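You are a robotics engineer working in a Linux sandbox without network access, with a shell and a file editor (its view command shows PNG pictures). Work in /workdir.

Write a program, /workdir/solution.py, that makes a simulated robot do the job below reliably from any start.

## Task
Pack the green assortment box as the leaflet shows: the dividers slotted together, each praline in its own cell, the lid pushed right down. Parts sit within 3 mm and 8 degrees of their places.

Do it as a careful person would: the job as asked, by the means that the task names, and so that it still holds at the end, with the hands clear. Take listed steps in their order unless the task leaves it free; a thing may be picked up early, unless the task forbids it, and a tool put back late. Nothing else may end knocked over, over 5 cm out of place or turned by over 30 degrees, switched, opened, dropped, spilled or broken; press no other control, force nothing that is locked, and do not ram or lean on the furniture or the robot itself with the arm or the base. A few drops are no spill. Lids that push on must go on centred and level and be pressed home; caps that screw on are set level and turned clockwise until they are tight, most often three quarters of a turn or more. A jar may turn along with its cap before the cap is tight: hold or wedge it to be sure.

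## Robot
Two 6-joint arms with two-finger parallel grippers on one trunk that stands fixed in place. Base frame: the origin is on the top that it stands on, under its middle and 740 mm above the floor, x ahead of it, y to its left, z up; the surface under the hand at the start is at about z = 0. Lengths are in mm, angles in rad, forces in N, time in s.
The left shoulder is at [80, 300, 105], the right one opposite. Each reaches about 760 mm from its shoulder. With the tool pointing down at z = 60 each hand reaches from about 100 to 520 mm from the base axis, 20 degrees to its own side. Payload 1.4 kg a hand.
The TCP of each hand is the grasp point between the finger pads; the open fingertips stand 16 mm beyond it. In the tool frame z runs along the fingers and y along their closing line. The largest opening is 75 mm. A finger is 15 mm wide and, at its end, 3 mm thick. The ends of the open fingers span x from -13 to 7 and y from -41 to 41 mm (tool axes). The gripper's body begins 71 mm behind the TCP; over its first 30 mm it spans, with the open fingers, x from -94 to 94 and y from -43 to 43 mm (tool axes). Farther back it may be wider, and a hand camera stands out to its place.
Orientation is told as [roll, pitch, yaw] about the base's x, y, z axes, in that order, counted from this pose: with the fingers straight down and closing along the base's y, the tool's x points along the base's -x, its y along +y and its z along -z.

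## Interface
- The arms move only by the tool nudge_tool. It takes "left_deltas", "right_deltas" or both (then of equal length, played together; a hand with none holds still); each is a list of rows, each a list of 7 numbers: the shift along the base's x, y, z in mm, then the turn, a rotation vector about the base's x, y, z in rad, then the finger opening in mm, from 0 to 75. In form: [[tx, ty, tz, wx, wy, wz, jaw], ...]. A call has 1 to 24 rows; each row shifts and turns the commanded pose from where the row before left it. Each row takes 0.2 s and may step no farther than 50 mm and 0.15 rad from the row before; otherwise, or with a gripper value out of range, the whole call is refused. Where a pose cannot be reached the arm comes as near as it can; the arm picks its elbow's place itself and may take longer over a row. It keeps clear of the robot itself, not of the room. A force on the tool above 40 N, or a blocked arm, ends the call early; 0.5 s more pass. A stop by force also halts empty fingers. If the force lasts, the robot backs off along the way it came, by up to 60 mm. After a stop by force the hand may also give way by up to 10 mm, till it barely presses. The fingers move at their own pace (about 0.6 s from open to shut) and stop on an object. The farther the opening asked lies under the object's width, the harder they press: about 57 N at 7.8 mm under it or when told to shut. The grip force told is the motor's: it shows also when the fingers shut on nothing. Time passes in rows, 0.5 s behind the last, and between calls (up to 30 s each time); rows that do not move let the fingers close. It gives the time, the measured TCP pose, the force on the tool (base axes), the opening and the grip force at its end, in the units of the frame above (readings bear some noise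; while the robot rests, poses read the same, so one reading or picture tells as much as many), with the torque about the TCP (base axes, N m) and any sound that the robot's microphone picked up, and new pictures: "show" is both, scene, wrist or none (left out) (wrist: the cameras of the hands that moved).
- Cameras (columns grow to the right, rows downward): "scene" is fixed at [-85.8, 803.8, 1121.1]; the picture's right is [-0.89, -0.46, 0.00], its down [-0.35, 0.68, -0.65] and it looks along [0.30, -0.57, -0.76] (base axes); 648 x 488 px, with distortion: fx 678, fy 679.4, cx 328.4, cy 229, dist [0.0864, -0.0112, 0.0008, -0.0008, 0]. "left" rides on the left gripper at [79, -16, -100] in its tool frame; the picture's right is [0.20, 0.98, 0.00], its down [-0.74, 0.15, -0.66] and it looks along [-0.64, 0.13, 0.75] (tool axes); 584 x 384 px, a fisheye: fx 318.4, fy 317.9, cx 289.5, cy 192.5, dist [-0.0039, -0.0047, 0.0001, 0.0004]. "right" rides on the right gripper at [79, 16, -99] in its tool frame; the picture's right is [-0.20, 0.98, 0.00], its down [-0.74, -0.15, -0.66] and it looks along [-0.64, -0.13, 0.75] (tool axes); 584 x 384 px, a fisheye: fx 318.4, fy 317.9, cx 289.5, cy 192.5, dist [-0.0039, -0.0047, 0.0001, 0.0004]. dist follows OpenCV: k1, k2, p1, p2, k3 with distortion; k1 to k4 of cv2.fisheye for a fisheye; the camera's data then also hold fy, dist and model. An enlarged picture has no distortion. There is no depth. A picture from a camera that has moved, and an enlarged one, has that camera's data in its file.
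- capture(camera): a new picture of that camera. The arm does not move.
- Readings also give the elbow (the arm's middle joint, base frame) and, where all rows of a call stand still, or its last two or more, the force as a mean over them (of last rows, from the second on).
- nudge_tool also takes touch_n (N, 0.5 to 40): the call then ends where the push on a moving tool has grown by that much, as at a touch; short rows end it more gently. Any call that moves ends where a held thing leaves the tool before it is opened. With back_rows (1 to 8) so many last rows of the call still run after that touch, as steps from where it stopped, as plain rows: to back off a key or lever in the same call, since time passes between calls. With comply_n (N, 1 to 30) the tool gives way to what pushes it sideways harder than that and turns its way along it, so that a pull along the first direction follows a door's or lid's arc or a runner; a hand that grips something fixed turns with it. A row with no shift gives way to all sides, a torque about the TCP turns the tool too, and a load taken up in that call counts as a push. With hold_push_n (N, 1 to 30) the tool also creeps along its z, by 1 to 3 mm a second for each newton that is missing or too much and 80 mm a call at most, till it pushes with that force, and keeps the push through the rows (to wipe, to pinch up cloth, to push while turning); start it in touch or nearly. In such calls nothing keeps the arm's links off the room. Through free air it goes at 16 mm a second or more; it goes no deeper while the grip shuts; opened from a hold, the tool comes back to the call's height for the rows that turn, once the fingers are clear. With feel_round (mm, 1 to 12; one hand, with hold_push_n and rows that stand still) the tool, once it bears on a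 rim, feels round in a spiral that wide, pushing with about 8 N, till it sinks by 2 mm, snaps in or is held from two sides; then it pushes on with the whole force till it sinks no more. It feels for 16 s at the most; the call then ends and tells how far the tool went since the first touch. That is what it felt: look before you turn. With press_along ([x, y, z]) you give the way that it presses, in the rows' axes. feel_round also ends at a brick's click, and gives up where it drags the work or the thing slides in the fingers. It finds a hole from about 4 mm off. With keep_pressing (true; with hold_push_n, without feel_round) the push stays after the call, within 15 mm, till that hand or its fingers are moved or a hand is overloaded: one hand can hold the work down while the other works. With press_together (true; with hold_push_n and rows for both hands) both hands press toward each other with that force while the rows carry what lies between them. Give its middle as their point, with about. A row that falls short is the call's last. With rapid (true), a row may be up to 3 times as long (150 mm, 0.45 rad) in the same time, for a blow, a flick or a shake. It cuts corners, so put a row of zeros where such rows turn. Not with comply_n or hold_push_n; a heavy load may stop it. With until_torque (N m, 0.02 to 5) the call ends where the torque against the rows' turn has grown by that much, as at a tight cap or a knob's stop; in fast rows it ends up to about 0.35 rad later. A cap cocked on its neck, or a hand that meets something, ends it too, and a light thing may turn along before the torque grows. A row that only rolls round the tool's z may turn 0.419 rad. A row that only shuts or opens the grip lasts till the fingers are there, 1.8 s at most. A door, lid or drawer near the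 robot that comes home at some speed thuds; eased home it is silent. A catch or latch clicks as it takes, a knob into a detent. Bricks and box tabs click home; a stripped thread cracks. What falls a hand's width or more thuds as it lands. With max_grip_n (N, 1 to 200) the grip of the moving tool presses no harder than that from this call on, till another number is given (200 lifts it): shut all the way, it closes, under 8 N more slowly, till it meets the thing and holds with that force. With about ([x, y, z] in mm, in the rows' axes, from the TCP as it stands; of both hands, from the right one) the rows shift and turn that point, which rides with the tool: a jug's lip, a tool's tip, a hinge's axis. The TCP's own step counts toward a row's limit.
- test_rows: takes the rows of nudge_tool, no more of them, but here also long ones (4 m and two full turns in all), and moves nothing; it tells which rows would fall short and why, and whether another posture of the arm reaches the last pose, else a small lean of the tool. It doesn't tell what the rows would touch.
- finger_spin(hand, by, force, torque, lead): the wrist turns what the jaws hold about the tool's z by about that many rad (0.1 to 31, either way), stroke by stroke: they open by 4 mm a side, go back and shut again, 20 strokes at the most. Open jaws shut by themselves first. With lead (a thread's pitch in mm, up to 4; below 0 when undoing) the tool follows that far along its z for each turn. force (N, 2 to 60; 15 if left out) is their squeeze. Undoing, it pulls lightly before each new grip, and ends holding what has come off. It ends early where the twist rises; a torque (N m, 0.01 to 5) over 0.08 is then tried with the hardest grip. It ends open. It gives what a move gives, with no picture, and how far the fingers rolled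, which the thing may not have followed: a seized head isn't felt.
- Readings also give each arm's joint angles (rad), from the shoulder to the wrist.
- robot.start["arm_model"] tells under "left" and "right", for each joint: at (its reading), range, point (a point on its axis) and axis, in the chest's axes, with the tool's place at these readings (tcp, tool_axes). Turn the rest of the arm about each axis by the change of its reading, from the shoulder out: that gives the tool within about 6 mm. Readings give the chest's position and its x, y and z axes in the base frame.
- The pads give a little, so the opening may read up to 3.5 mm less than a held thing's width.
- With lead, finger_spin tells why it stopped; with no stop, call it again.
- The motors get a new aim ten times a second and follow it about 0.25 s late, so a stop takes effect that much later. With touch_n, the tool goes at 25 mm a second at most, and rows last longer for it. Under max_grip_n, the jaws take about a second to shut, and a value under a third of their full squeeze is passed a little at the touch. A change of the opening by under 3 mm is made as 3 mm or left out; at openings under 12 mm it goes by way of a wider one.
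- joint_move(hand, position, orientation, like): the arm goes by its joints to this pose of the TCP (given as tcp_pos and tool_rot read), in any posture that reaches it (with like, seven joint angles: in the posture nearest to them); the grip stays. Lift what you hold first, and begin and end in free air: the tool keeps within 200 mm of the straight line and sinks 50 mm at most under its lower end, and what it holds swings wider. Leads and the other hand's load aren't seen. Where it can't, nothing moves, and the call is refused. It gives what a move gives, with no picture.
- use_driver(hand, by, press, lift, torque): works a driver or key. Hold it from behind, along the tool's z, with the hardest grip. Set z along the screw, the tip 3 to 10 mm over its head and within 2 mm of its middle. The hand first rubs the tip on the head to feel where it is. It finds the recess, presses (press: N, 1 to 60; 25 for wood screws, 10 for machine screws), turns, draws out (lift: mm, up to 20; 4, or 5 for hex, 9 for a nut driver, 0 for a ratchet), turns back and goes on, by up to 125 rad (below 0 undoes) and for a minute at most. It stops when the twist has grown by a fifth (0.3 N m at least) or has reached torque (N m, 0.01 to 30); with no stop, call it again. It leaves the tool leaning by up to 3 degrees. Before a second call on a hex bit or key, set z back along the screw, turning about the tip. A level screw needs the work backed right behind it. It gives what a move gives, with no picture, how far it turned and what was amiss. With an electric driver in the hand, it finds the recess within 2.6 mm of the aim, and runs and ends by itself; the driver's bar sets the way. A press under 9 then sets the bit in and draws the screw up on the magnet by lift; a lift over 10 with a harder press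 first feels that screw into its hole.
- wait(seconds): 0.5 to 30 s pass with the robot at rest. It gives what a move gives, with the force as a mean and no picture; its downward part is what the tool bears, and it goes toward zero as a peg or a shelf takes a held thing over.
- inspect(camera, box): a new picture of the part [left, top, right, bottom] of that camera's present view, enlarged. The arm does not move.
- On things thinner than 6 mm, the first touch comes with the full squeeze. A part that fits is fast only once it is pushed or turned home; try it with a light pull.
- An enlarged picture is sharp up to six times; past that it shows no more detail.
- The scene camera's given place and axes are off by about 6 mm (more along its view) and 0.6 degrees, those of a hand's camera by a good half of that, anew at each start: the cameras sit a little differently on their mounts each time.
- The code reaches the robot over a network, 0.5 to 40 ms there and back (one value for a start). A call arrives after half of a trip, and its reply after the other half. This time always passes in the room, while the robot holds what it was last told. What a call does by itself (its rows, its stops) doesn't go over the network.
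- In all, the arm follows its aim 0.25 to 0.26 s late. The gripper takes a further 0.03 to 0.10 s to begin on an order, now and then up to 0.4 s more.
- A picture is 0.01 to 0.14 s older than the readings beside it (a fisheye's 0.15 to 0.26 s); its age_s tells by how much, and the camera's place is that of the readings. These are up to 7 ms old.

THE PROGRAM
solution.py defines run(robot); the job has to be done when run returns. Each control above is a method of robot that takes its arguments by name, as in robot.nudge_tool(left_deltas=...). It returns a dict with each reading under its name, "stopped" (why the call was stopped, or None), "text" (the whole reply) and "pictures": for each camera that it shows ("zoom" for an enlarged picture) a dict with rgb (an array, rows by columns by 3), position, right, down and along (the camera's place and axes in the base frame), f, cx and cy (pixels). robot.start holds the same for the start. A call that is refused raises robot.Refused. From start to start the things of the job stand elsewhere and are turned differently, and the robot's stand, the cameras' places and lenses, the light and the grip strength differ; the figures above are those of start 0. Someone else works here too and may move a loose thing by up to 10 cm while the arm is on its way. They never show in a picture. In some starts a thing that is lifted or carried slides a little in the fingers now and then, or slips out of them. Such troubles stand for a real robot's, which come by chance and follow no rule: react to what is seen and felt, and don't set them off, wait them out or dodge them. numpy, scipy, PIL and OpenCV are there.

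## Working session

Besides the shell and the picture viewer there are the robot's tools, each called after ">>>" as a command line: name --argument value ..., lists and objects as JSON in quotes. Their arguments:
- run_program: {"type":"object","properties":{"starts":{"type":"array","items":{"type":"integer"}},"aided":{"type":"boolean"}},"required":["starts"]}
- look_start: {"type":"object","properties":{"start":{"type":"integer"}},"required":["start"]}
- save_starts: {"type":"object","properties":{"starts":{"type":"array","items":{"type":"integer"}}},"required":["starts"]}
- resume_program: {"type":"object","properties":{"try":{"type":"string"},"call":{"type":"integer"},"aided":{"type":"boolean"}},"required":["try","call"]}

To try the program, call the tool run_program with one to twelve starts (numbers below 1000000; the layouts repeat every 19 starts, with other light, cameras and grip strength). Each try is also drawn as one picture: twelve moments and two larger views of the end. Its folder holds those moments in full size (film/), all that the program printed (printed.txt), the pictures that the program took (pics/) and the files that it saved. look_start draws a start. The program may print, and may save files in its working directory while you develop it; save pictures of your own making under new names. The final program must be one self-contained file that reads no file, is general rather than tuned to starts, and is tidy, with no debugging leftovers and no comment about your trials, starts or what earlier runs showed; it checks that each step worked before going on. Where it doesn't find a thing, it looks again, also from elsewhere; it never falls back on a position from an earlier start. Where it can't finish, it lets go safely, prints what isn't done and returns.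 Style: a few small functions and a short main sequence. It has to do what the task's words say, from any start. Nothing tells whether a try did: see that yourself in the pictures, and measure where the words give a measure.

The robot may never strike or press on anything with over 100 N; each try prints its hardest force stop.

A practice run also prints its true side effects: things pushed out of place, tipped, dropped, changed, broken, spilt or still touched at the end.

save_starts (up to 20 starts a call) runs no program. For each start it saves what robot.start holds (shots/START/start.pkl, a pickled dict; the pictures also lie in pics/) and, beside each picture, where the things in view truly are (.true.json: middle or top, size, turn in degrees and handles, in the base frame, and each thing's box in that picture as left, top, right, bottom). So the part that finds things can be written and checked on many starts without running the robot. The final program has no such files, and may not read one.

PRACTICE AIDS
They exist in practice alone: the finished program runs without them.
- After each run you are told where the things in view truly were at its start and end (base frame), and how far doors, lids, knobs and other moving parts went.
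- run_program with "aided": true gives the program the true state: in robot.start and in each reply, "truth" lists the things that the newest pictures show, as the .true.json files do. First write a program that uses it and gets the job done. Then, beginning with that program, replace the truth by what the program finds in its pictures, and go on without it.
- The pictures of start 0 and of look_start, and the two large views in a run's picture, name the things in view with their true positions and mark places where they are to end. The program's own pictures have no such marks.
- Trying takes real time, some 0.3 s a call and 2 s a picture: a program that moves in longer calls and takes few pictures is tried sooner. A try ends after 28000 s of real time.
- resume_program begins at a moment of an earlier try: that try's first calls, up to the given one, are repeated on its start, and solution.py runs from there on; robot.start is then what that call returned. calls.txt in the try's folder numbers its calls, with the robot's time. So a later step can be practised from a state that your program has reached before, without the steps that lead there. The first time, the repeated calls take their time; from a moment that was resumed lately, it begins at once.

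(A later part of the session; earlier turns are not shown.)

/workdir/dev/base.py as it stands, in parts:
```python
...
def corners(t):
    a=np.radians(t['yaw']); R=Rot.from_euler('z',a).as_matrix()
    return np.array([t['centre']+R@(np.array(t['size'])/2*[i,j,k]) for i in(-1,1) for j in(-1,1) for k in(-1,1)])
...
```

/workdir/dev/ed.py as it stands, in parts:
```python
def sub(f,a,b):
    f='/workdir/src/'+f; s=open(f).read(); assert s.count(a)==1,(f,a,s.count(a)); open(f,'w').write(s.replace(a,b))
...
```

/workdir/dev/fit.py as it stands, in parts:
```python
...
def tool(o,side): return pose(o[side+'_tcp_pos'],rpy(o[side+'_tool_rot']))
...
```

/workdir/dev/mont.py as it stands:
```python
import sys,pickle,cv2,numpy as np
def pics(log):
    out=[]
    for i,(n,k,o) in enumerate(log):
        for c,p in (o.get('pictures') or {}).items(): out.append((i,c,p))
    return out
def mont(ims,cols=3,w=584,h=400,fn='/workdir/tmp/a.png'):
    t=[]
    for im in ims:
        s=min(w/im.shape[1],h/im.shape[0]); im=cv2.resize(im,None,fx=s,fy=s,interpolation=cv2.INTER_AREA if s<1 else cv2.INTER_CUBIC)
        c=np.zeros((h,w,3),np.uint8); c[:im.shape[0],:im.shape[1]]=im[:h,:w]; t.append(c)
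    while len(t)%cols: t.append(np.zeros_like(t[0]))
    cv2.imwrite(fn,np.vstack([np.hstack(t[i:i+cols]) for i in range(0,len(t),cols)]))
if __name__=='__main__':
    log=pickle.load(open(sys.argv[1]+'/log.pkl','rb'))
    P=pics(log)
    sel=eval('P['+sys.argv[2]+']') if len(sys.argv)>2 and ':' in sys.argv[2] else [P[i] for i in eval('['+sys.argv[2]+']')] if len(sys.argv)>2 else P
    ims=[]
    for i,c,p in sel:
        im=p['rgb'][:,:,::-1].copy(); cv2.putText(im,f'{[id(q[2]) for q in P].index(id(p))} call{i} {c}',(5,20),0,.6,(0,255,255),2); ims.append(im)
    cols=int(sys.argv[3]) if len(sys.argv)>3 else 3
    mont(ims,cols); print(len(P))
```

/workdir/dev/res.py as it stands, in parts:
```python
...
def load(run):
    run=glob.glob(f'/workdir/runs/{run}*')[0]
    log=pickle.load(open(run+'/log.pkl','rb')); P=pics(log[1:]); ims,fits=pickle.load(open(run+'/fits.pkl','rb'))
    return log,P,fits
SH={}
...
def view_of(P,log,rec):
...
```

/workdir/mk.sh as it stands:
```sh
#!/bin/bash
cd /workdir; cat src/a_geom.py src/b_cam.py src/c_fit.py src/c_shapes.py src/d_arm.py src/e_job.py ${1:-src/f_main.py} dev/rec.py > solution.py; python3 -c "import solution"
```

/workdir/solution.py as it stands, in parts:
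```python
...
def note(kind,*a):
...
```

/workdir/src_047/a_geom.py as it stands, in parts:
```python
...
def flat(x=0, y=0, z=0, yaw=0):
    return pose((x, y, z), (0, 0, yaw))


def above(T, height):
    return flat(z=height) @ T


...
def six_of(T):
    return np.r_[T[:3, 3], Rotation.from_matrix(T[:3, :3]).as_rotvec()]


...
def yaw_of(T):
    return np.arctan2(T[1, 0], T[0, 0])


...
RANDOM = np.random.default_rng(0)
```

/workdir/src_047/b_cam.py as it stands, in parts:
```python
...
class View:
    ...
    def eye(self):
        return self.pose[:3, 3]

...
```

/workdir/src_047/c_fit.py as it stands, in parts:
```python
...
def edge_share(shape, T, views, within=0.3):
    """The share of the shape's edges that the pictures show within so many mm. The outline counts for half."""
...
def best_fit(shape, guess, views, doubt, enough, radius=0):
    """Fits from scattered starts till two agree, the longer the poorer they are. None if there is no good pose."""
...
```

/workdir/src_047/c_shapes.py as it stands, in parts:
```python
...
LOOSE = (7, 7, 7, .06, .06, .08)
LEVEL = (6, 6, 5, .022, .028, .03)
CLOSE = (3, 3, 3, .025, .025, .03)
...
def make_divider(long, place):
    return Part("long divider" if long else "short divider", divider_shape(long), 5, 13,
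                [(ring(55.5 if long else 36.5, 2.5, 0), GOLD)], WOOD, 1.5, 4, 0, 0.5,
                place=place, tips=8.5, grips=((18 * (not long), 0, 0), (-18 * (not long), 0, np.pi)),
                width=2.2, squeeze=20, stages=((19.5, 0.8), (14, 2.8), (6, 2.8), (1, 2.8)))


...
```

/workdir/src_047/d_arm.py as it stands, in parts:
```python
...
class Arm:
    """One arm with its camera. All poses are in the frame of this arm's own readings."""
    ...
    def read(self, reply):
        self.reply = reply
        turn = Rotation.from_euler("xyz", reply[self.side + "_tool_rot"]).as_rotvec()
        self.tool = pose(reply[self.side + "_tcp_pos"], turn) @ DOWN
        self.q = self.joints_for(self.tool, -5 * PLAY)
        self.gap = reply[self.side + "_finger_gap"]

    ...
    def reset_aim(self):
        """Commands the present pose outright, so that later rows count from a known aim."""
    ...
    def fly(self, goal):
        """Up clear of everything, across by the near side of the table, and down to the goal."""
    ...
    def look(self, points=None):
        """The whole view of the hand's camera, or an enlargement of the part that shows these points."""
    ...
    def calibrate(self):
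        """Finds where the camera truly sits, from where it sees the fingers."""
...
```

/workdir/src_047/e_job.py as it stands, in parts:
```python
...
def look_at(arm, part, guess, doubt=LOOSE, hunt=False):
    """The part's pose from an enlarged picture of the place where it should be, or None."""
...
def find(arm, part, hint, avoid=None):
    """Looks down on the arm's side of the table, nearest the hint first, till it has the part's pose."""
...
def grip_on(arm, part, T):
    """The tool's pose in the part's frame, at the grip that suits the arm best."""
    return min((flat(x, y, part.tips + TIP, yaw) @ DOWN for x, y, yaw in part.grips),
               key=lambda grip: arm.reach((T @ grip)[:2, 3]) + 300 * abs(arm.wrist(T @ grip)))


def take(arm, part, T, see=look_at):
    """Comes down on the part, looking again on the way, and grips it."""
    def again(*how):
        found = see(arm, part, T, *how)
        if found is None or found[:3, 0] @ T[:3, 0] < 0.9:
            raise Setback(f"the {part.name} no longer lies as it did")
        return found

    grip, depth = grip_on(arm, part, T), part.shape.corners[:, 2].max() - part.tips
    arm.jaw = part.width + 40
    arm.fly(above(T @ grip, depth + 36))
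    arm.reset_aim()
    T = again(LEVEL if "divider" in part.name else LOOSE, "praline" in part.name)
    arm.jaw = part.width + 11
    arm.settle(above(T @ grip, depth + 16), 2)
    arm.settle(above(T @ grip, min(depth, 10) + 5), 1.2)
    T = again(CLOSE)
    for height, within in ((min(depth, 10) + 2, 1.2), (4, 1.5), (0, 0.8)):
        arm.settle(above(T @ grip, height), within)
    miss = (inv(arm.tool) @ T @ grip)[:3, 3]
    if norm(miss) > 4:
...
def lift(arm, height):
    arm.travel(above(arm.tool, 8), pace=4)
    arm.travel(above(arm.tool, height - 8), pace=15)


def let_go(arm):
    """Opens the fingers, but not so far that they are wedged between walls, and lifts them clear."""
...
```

View /workdir/tmp/a.png

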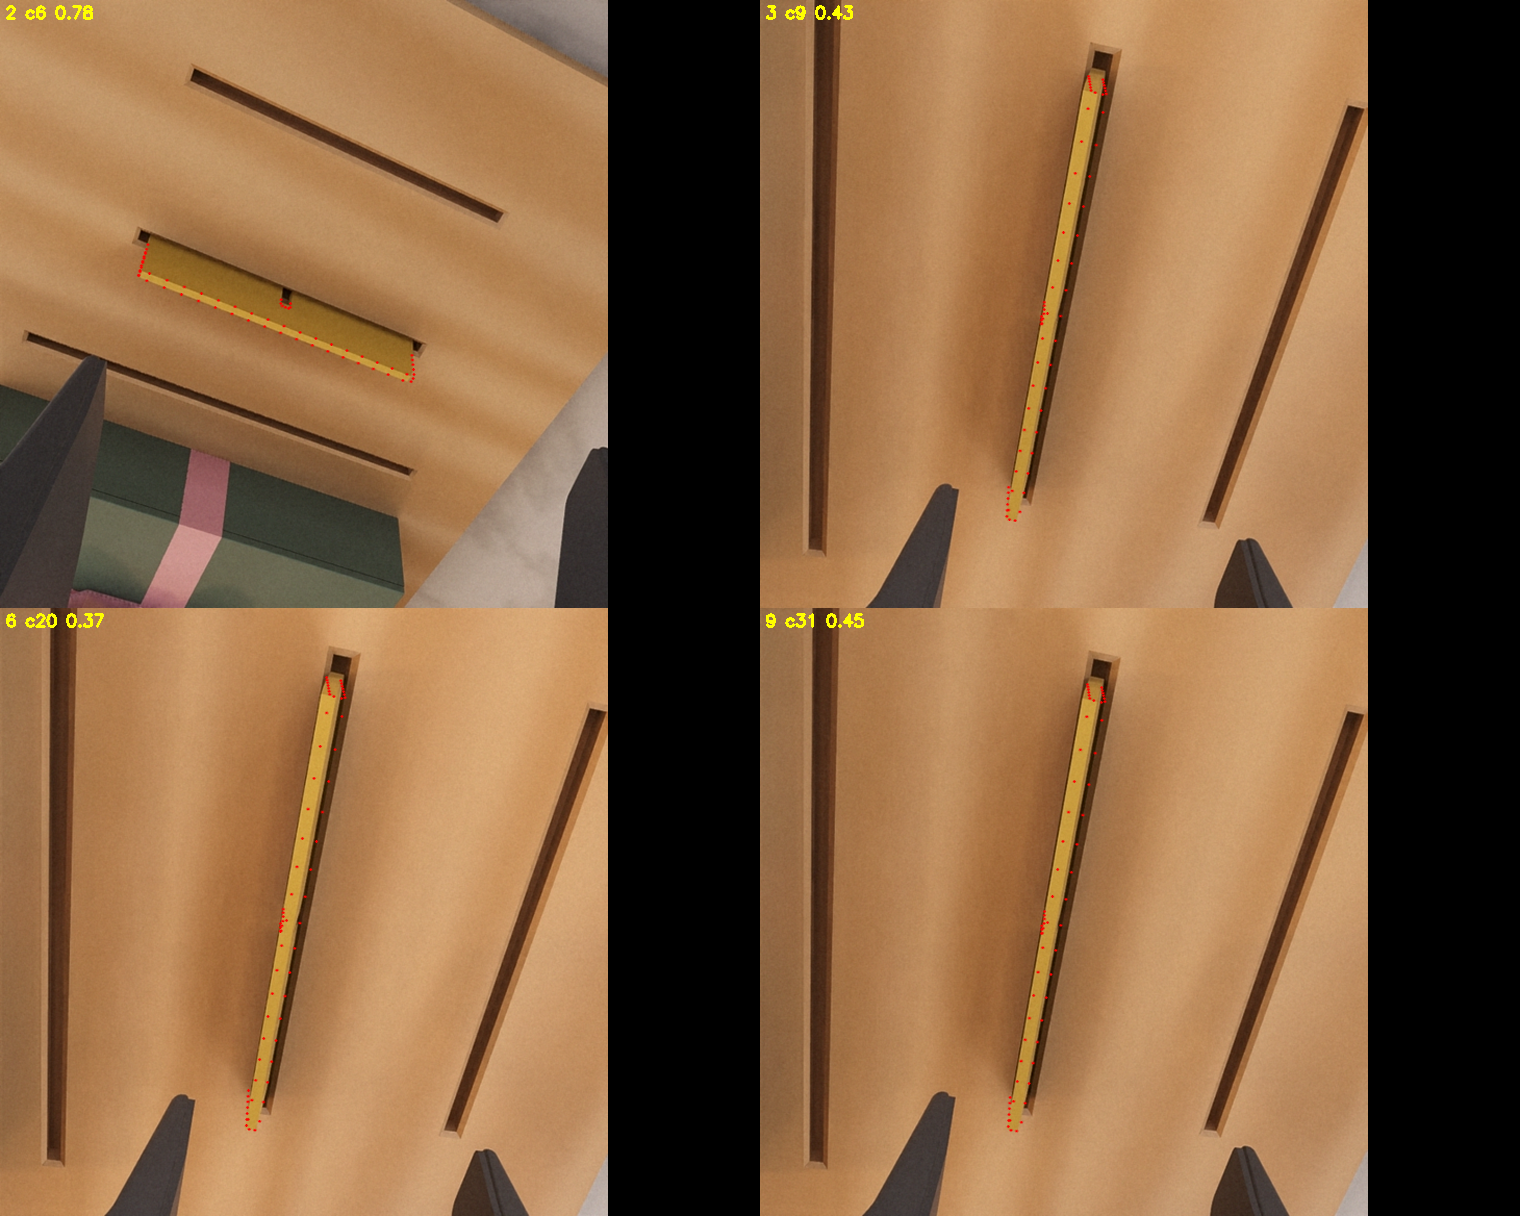

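```bash
cd /workdir && cat > dev/res6.py <<'E'
from res import *
np.set_printoptions(precision=1,suppress=True,linewidth=170)
log,P,fits=load(sys.argv[1])
def d6(x): return np.r_[x[:3],np.degrees(x[3:])]
for n,guess,T,q,views in fits:
    if n==152 and views[0][0] in (3,6,9):
        v=view_of(P,log,views[0]); print('guess tilt',d6(S.six_of(S.flat(*guess[:3,3],S.yaw_of(guess))@np.eye(4)))[5],d6(S.six_of(S.inv(S.flat(*guess[:3,3],S.yaw_of(guess)))@guess)))
        for doubt in (S.LEVEL,(6,6,5,.05,.028,.03),(6,6,5,.1,.028,.03),(6,6,5,.1,.05,.06),(6,6,5,.2,.05,.06)):
            N=S.best_fit(SH[n],guess,[v],doubt,-1); print(doubt,'%.2f'%S.edge_share(SH[n],N,[v]),d6(S.six_of(S.inv(guess)@N)))
E
cd dev; python3 res6.py 050_start130; cd ..; grep -E "fit 152 \[[0-9]+\]|gripped short" runs/049_start130/full.txt | cut -c1-130
```

```text
guess tilt 100.53374547110015 [ 0.   0.   0.   5.3  1.7 -0.1]
(6, 6, 5, 0.022, 0.028, 0.03) 0.43 [-2.7 -2.4 -0.3  0.7  0.3 -0.6]
(6, 6, 5, 0.05, 0.028, 0.03) 0.42 [-2.9 -2.3 -0.1  1.1  0.2 -0.7]
(6, 6, 5, 0.1, 0.028, 0.03) 0.65 [-0.7 -2.   0.3  4.3 -0.1  0.1]
(6, 6, 5, 0.1, 0.05, 0.06) 0.29 [-0.1 -2.6  0.6 -0.9 -0.   0. ]
(6, 6, 5, 0.2, 0.05, 0.06) 0.68 [-2.5 -1.9 -0.7  4.4 -0.2  0.1]
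guess tilt 100.31466094783234 [ 0.  -0.   0.   5.1  2.  -0.1]
(6, 6, 5, 0.022, 0.028, 0.03) 0.15 [ 0.8 -0.2 -1.   0.4  0.2  0.5]
(6, 6, 5, 0.05, 0.028, 0.03) 0.58 [-4.9 -1.9 -1.5  4.  -0.1  0.5]
(6, 6, 5, 0.1, 0.028, 0.03) 0.68 [-3.4 -1.9  0.2  4.2 -0.3  0.4]
(6, 6, 5, 0.1, 0.05, 0.06) 0.69 [-3.1 -1.9 -0.3  4.2 -0.8  0.4]
(6, 6, 5, 0.2, 0.05, 0.06) 0.70 [-1.6 -1.7 -2.3  4.3  0.4  0.5]
guess tilt 100.12716042970641 [ 0.   0.   0.   5.5  1.9 -0.1]
(6, 6, 5, 0.022, 0.028, 0.03) 0.45 [-2.7 -2.2  0.1  0.7  0.1 -0.1]
(6, 6, 5, 0.05, 0.028, 0.03) 0.47 [-2.7 -2.1  0.1  1.2  0.1 -0.1]
(6, 6, 5, 0.1, 0.028, 0.03) 0.28 [ 0.2 -2.1  1.3  1.8  0.1 -0.4]
(6, 6, 5, 0.1, 0.05, 0.06) 0.33 [-2.  -2.   0.1  0.7 -0.   0.7]
(6, 6, 5, 0.2, 0.05, 0.06) 0.64 [-2.9 -1.2  0.5  6.   0.4  0.6]
[125] fit 152 [32] q 0.82 (0.84 0.79) tries 2 d [ 0.5 -0.1 -1.5  2.5  2.6  0.3] at [208. 359.   4.]
[128] fit 152 [33] q 0.84 (0.81 0.86) tries 2 d [-3.  -4.   0.2  0.6  0.   0.3] at [213. 357.   4.]
[133] fit 152 [34] q 0.80 (0.80 0.80) tries 2 d [ 0.9 -1.   1.   0.   0.1 -0. ] at [214. 358.   5.]
[144] gripped short divider gap 1.5 F 20.4 held err [-0.3  0.1 -0.1  0.1  0.1 -0.1]
[206] fit 152 [50] q 0.82 (0.86 0.79) tries 2 d [ 0.  -1.1 -2.5  2.   2.   0.2] at [247. 368.   2.]
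[209] fit 152 [51] q 0.80 (0.75 0.85) tries 2 d [-3.  -3.   0.5  0.9  0.1  0.2] at [251. 366.   3.]
[215] fit 152 [52] q 0.78 (0.78 0.79) tries 2 d [ 0.7 -0.9  0.9  0.3  0.2 -0.1] at [252. 367.   4.]
[220] gripped short divider gap 1.5 F 20.8 held err [ 0.5 -0.   0.  -0.2 -0.1 -0.2]
```

```bash
cd /workdir && python3 - <<'E'
import sys; sys.path.insert(0,'dev')
from ed import sub
sub('e_job.py','''    arm.jaw = part.width + 40
    arm.fly(above(T @ grip, depth + 36))
    arm.reset_aim()
    T = again(LEVEL if''','''    aside = np.sign(arm.mount[1, 3]) * RANDOM.uniform(6, 15)     # so that the camera sees no divider edge-on
    arm.jaw = part.width + 40
    arm.fly(above(T @ grip, depth + 36) @ flat(y=aside))
    arm.reset_aim()
    T = again(SLOTTED if''')
sub('c_shapes.py','LEVEL = (6, 6, 5, .022, .028, .03)','SLOTTED = (6, 6, 5, .08, .028, .03)')
E
grep -n LEVEL src/*.py; cat > dev/m_res.py <<'E'
import pickle
def run(robot):
    base=pickle.load(open('/workdir/runs/049_start130/log.pkl','rb'))[0][2]
    now=robot.start; robot.start=base
    left=Arm(robot,'left'); left.read(now); left.calibrate()
    part=make_divider(False,flat())
    for k in (0,3,6,6,9,12,15,20):
        T=find(left,part,np.array([280,255.]) if k==0 else left.tool[:2,3])
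        grip, depth = grip_on(left, part, T), part.shape.corners[:, 2].max() - part.tips
        left.jaw = part.width + 40
        left.fly(above(T @ grip, depth + 36)@flat(y=-k)); left.reset_aim()
        print('RETRY',k,look_at(left,part,T,SLOTTED) is not None)
        let_go(left)
    take(left,part,find(left,part,left.tool[:2,3])); lift(left,40); left.look()
E
./mk.sh dev/m_res.py
```

```text
(no output)
```

>>> resume_program --try "048_start130" --call 209 --aided true

```text
start 130: the program ran to its end; ended at 387 s after 121 calls; force stops 0; side effects: wj short1 is still touched; picture: runs/051_start130/film.png
truly, at the start (base frame, mm): assortment box middle [305.0, 144.0, 11.0], turned -19.0 degrees; long divider middle [291.0, 386.0, 14.0], turned -79.0 degrees; short divider middle [213.0, 370.0, 14.0], turned -79.0 degrees; short divider middle [252.0, 378.0, 14.0], turned -79.0 degrees; dark praline middle [339.0, -145.0, 16.0], turned -62.0 degrees; white praline middle [273.0, -85.0, 16.0], turned -130.0 degrees; raspberry praline middle [339.0, -205.0, 16.0], turned -45.0 degrees; pistachio praline middle [273.0, -205.0, 16.0], turned -96.0 degrees; orange praline middle [339.0, -85.0, 16.0], turned -79.0 degrees; violet praline middle [273.0, -145.0, 16.0], turned -113.0 degrees; assortment box lid middle [351.0, 398.0, 35.0], turned -79.0 degrees; divider rack middle [286.0, 385.0, 5.0], turned -79.0 degrees; praline tray middle [306.0, -145.0, 4.0], turned -90.0 degrees; leaflet middle [573.0, 101.0, 133.0], turned -97.0 degrees
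truly, at the end (base frame, mm): assortment box middle [206.0, 33.0, 11.0], turned -19.0 degrees; long divider middle [206.0, 33.0, 13.0], turned 161.0 degrees; short divider middle [224.0, 28.0, 13.0], turned 71.0 degrees; short divider middle [252.0, 379.0, 55.0], turned -79.0 degrees; dark praline middle [339.0, -145.0, 16.0], turned -62.0 degrees; white praline middle [273.0, -85.0, 16.0], turned -130.0 degrees; raspberry praline middle [339.0, -205.0, 16.0], turned -45.0 degrees; pistachio praline middle [273.0, -205.0, 16.0], turned -96.0 degrees; orange praline middle [339.0, -85.0, 16.0], turned -79.0 degrees; violet praline middle [273.0, -145.0, 16.0], turned -113.0 degrees; assortment box lid middle [348.0, 397.0, 35.0], turned -79.0 degrees; divider rack middle [283.0, 384.0, 5.0], turned -79.0 degrees; praline tray middle [306.0, -145.0, 4.0], turned -90.0 degrees; leaflet middle [573.0, 101.0, 133.0], turned -97.0 degrees
RETRY 0 True
RETRY 3 True
RETRY 6 True
RETRY 6 True
RETRY 9 True
RETRY 12 True
RETRY 15 True
RETRY 20 True
```

```bash
cd /workdir && cut -c1-130 runs/051_start130/full.txt
```

```text
[2] fit 400 [0] q 0.87 (0.82 0.92) tries 2 d [ 0.2  3.9 -2.8  0.1  0.4  0.1] at [215. 273. 154.]
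[6] fit 152 [2] q 0.78 (0.81 0.75) tries 2 d [ 0.  -1.2 -1.4  5.   2.4  0.1] at [246. 368.   4.]
[9] fit 152 [3] q 0.74 (0.75 0.73) tries 11 d [-2.7 -2.4 -0.5  3.6 -0.3  0.6] at [249. 366.   3.]
RETRY 0 True
[17] fit 152 [5] q 0.75 (0.75 0.76) tries 2 d [ 0.4 -0.9 -2.   5.3  1.6  0.2] at [246. 368.   3.]
[20] fit 152 [6] q 0.71 (0.71 0.71) tries 9 d [-1.  -1.2 -2.2  5.3  0.4  0.4] at [247. 367.   1.]
RETRY 3 True
[28] fit 152 [8] q 0.75 (0.74 0.76) tries 2 d [-0.1 -0.9 -2.1  5.1  2.   0.1] at [246. 369.   3.]
[31] fit 152 [9] q 0.87 (0.87 0.86) tries 2 d [-2.9 -0.8  0.3  6.3 -0.3  0.5] at [248. 366.   3.]
RETRY 6 True
[39] fit 152 [11] q 0.79 (0.81 0.77) tries 2 d [ 0.1 -1.3 -2.8  5.4  1.1  0.8] at [246. 369.   2.]
[42] fit 152 [12] q 0.87 (0.88 0.86) tries 2 d [-2.7 -0.4  0.1  6.9 -0.1 -0.3] at [247. 366.   2.]
RETRY 6 True
[50] fit 152 [14] q 0.75 (0.75 0.76) tries 4 d [ 0.3 -0.9 -1.8  5.5  1.7  0.2] at [246. 368.   3.]
[53] fit 152 [15] q 0.75 (0.76 0.74) tries 2 d [-2.8 -0.6  0.5  7.4  0.2  0.4] at [247. 366.   4.]
RETRY 9 True
[61] fit 152 [17] q 0.80 (0.82 0.77) tries 2 d [ 0.2 -1.5 -2.5  5.7  1.3  0.6] at [246. 369.   3.]
[64] fit 152 [18] q 0.74 (0.73 0.74) tries 2 d [-3.4 -0.9  1.3  7.6  0.8 -0. ] at [247. 366.   4.]
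RETRY 12 True
[72] fit 152 [20] q 0.75 (0.74 0.75) tries 2 d [ 0.9 -0.6 -1.4  4.6  1.8  0.3] at [247. 369.   4.]
[75] fit 152 [21] q 0.69 (0.63 0.74) tries 6 d [-2.9 -0.1  0.2  8.   0.2  0.2] at [247. 366.   4.]
RETRY 15 True
[83] fit 152 [23] q 0.80 (0.83 0.78) tries 2 d [ 1.3 -1.7 -2.   5.4  1.2  0.4] at [247. 368.   3.]
[86] fit 152 [24] q 0.80 (0.77 0.82) tries 2 d [-2.3  0.4  0.9  7.4  0.4  0. ] at [247. 366.   4.]
RETRY 20 True
[94] fit 152 [26] q 0.81 (0.83 0.78) tries 2 d [ 0.  -0.6 -1.9  5.5  1.6  0.3] at [246. 368.   3.]
[97] fit 152 [27] q 0.87 (0.88 0.87) tries 2 d [-2.4 -0.9 -0.3  6.5 -0.2  0.3] at [247. 366.   3.]
[106] fit 152 [28] q 0.74 (0.70 0.78) tries 2 d [ 0.6  0.6 -0.6  0.2  0.4 -0.3] at [247. 367.   2.]
[118] gripped short divider gap 1.3 F 26.5 held err [ 0.2  0.1 -3.2  0.1 -0.  -0.2]
```

```bash
cd /workdir; cat mk.sh fin.sh; ./fin.sh; wc solution.py; awk 'length>120' solution.py | wc -l; grep -c "note(" solution.py; ls runs | tail -3
```

```text
#!/bin/bash
cd /workdir; cat src/a_geom.py src/b_cam.py src/c_fit.py src/c_shapes.py src/d_arm.py src/e_job.py ${1:-src/f_main.py} dev/rec.py > solution.py; python3 -c "import solution"
#!/bin/bash
cd /workdir; cat src/a_geom.py src/b_cam.py src/c_fit.py src/c_shapes.py src/d_arm.py src/e_job.py src/f_main.py | grep -v '^ *note(' > ${1:-solution.py}
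 1125  6964 53026 solution.py
0
0
049_start133
050_start130
051_start130
```

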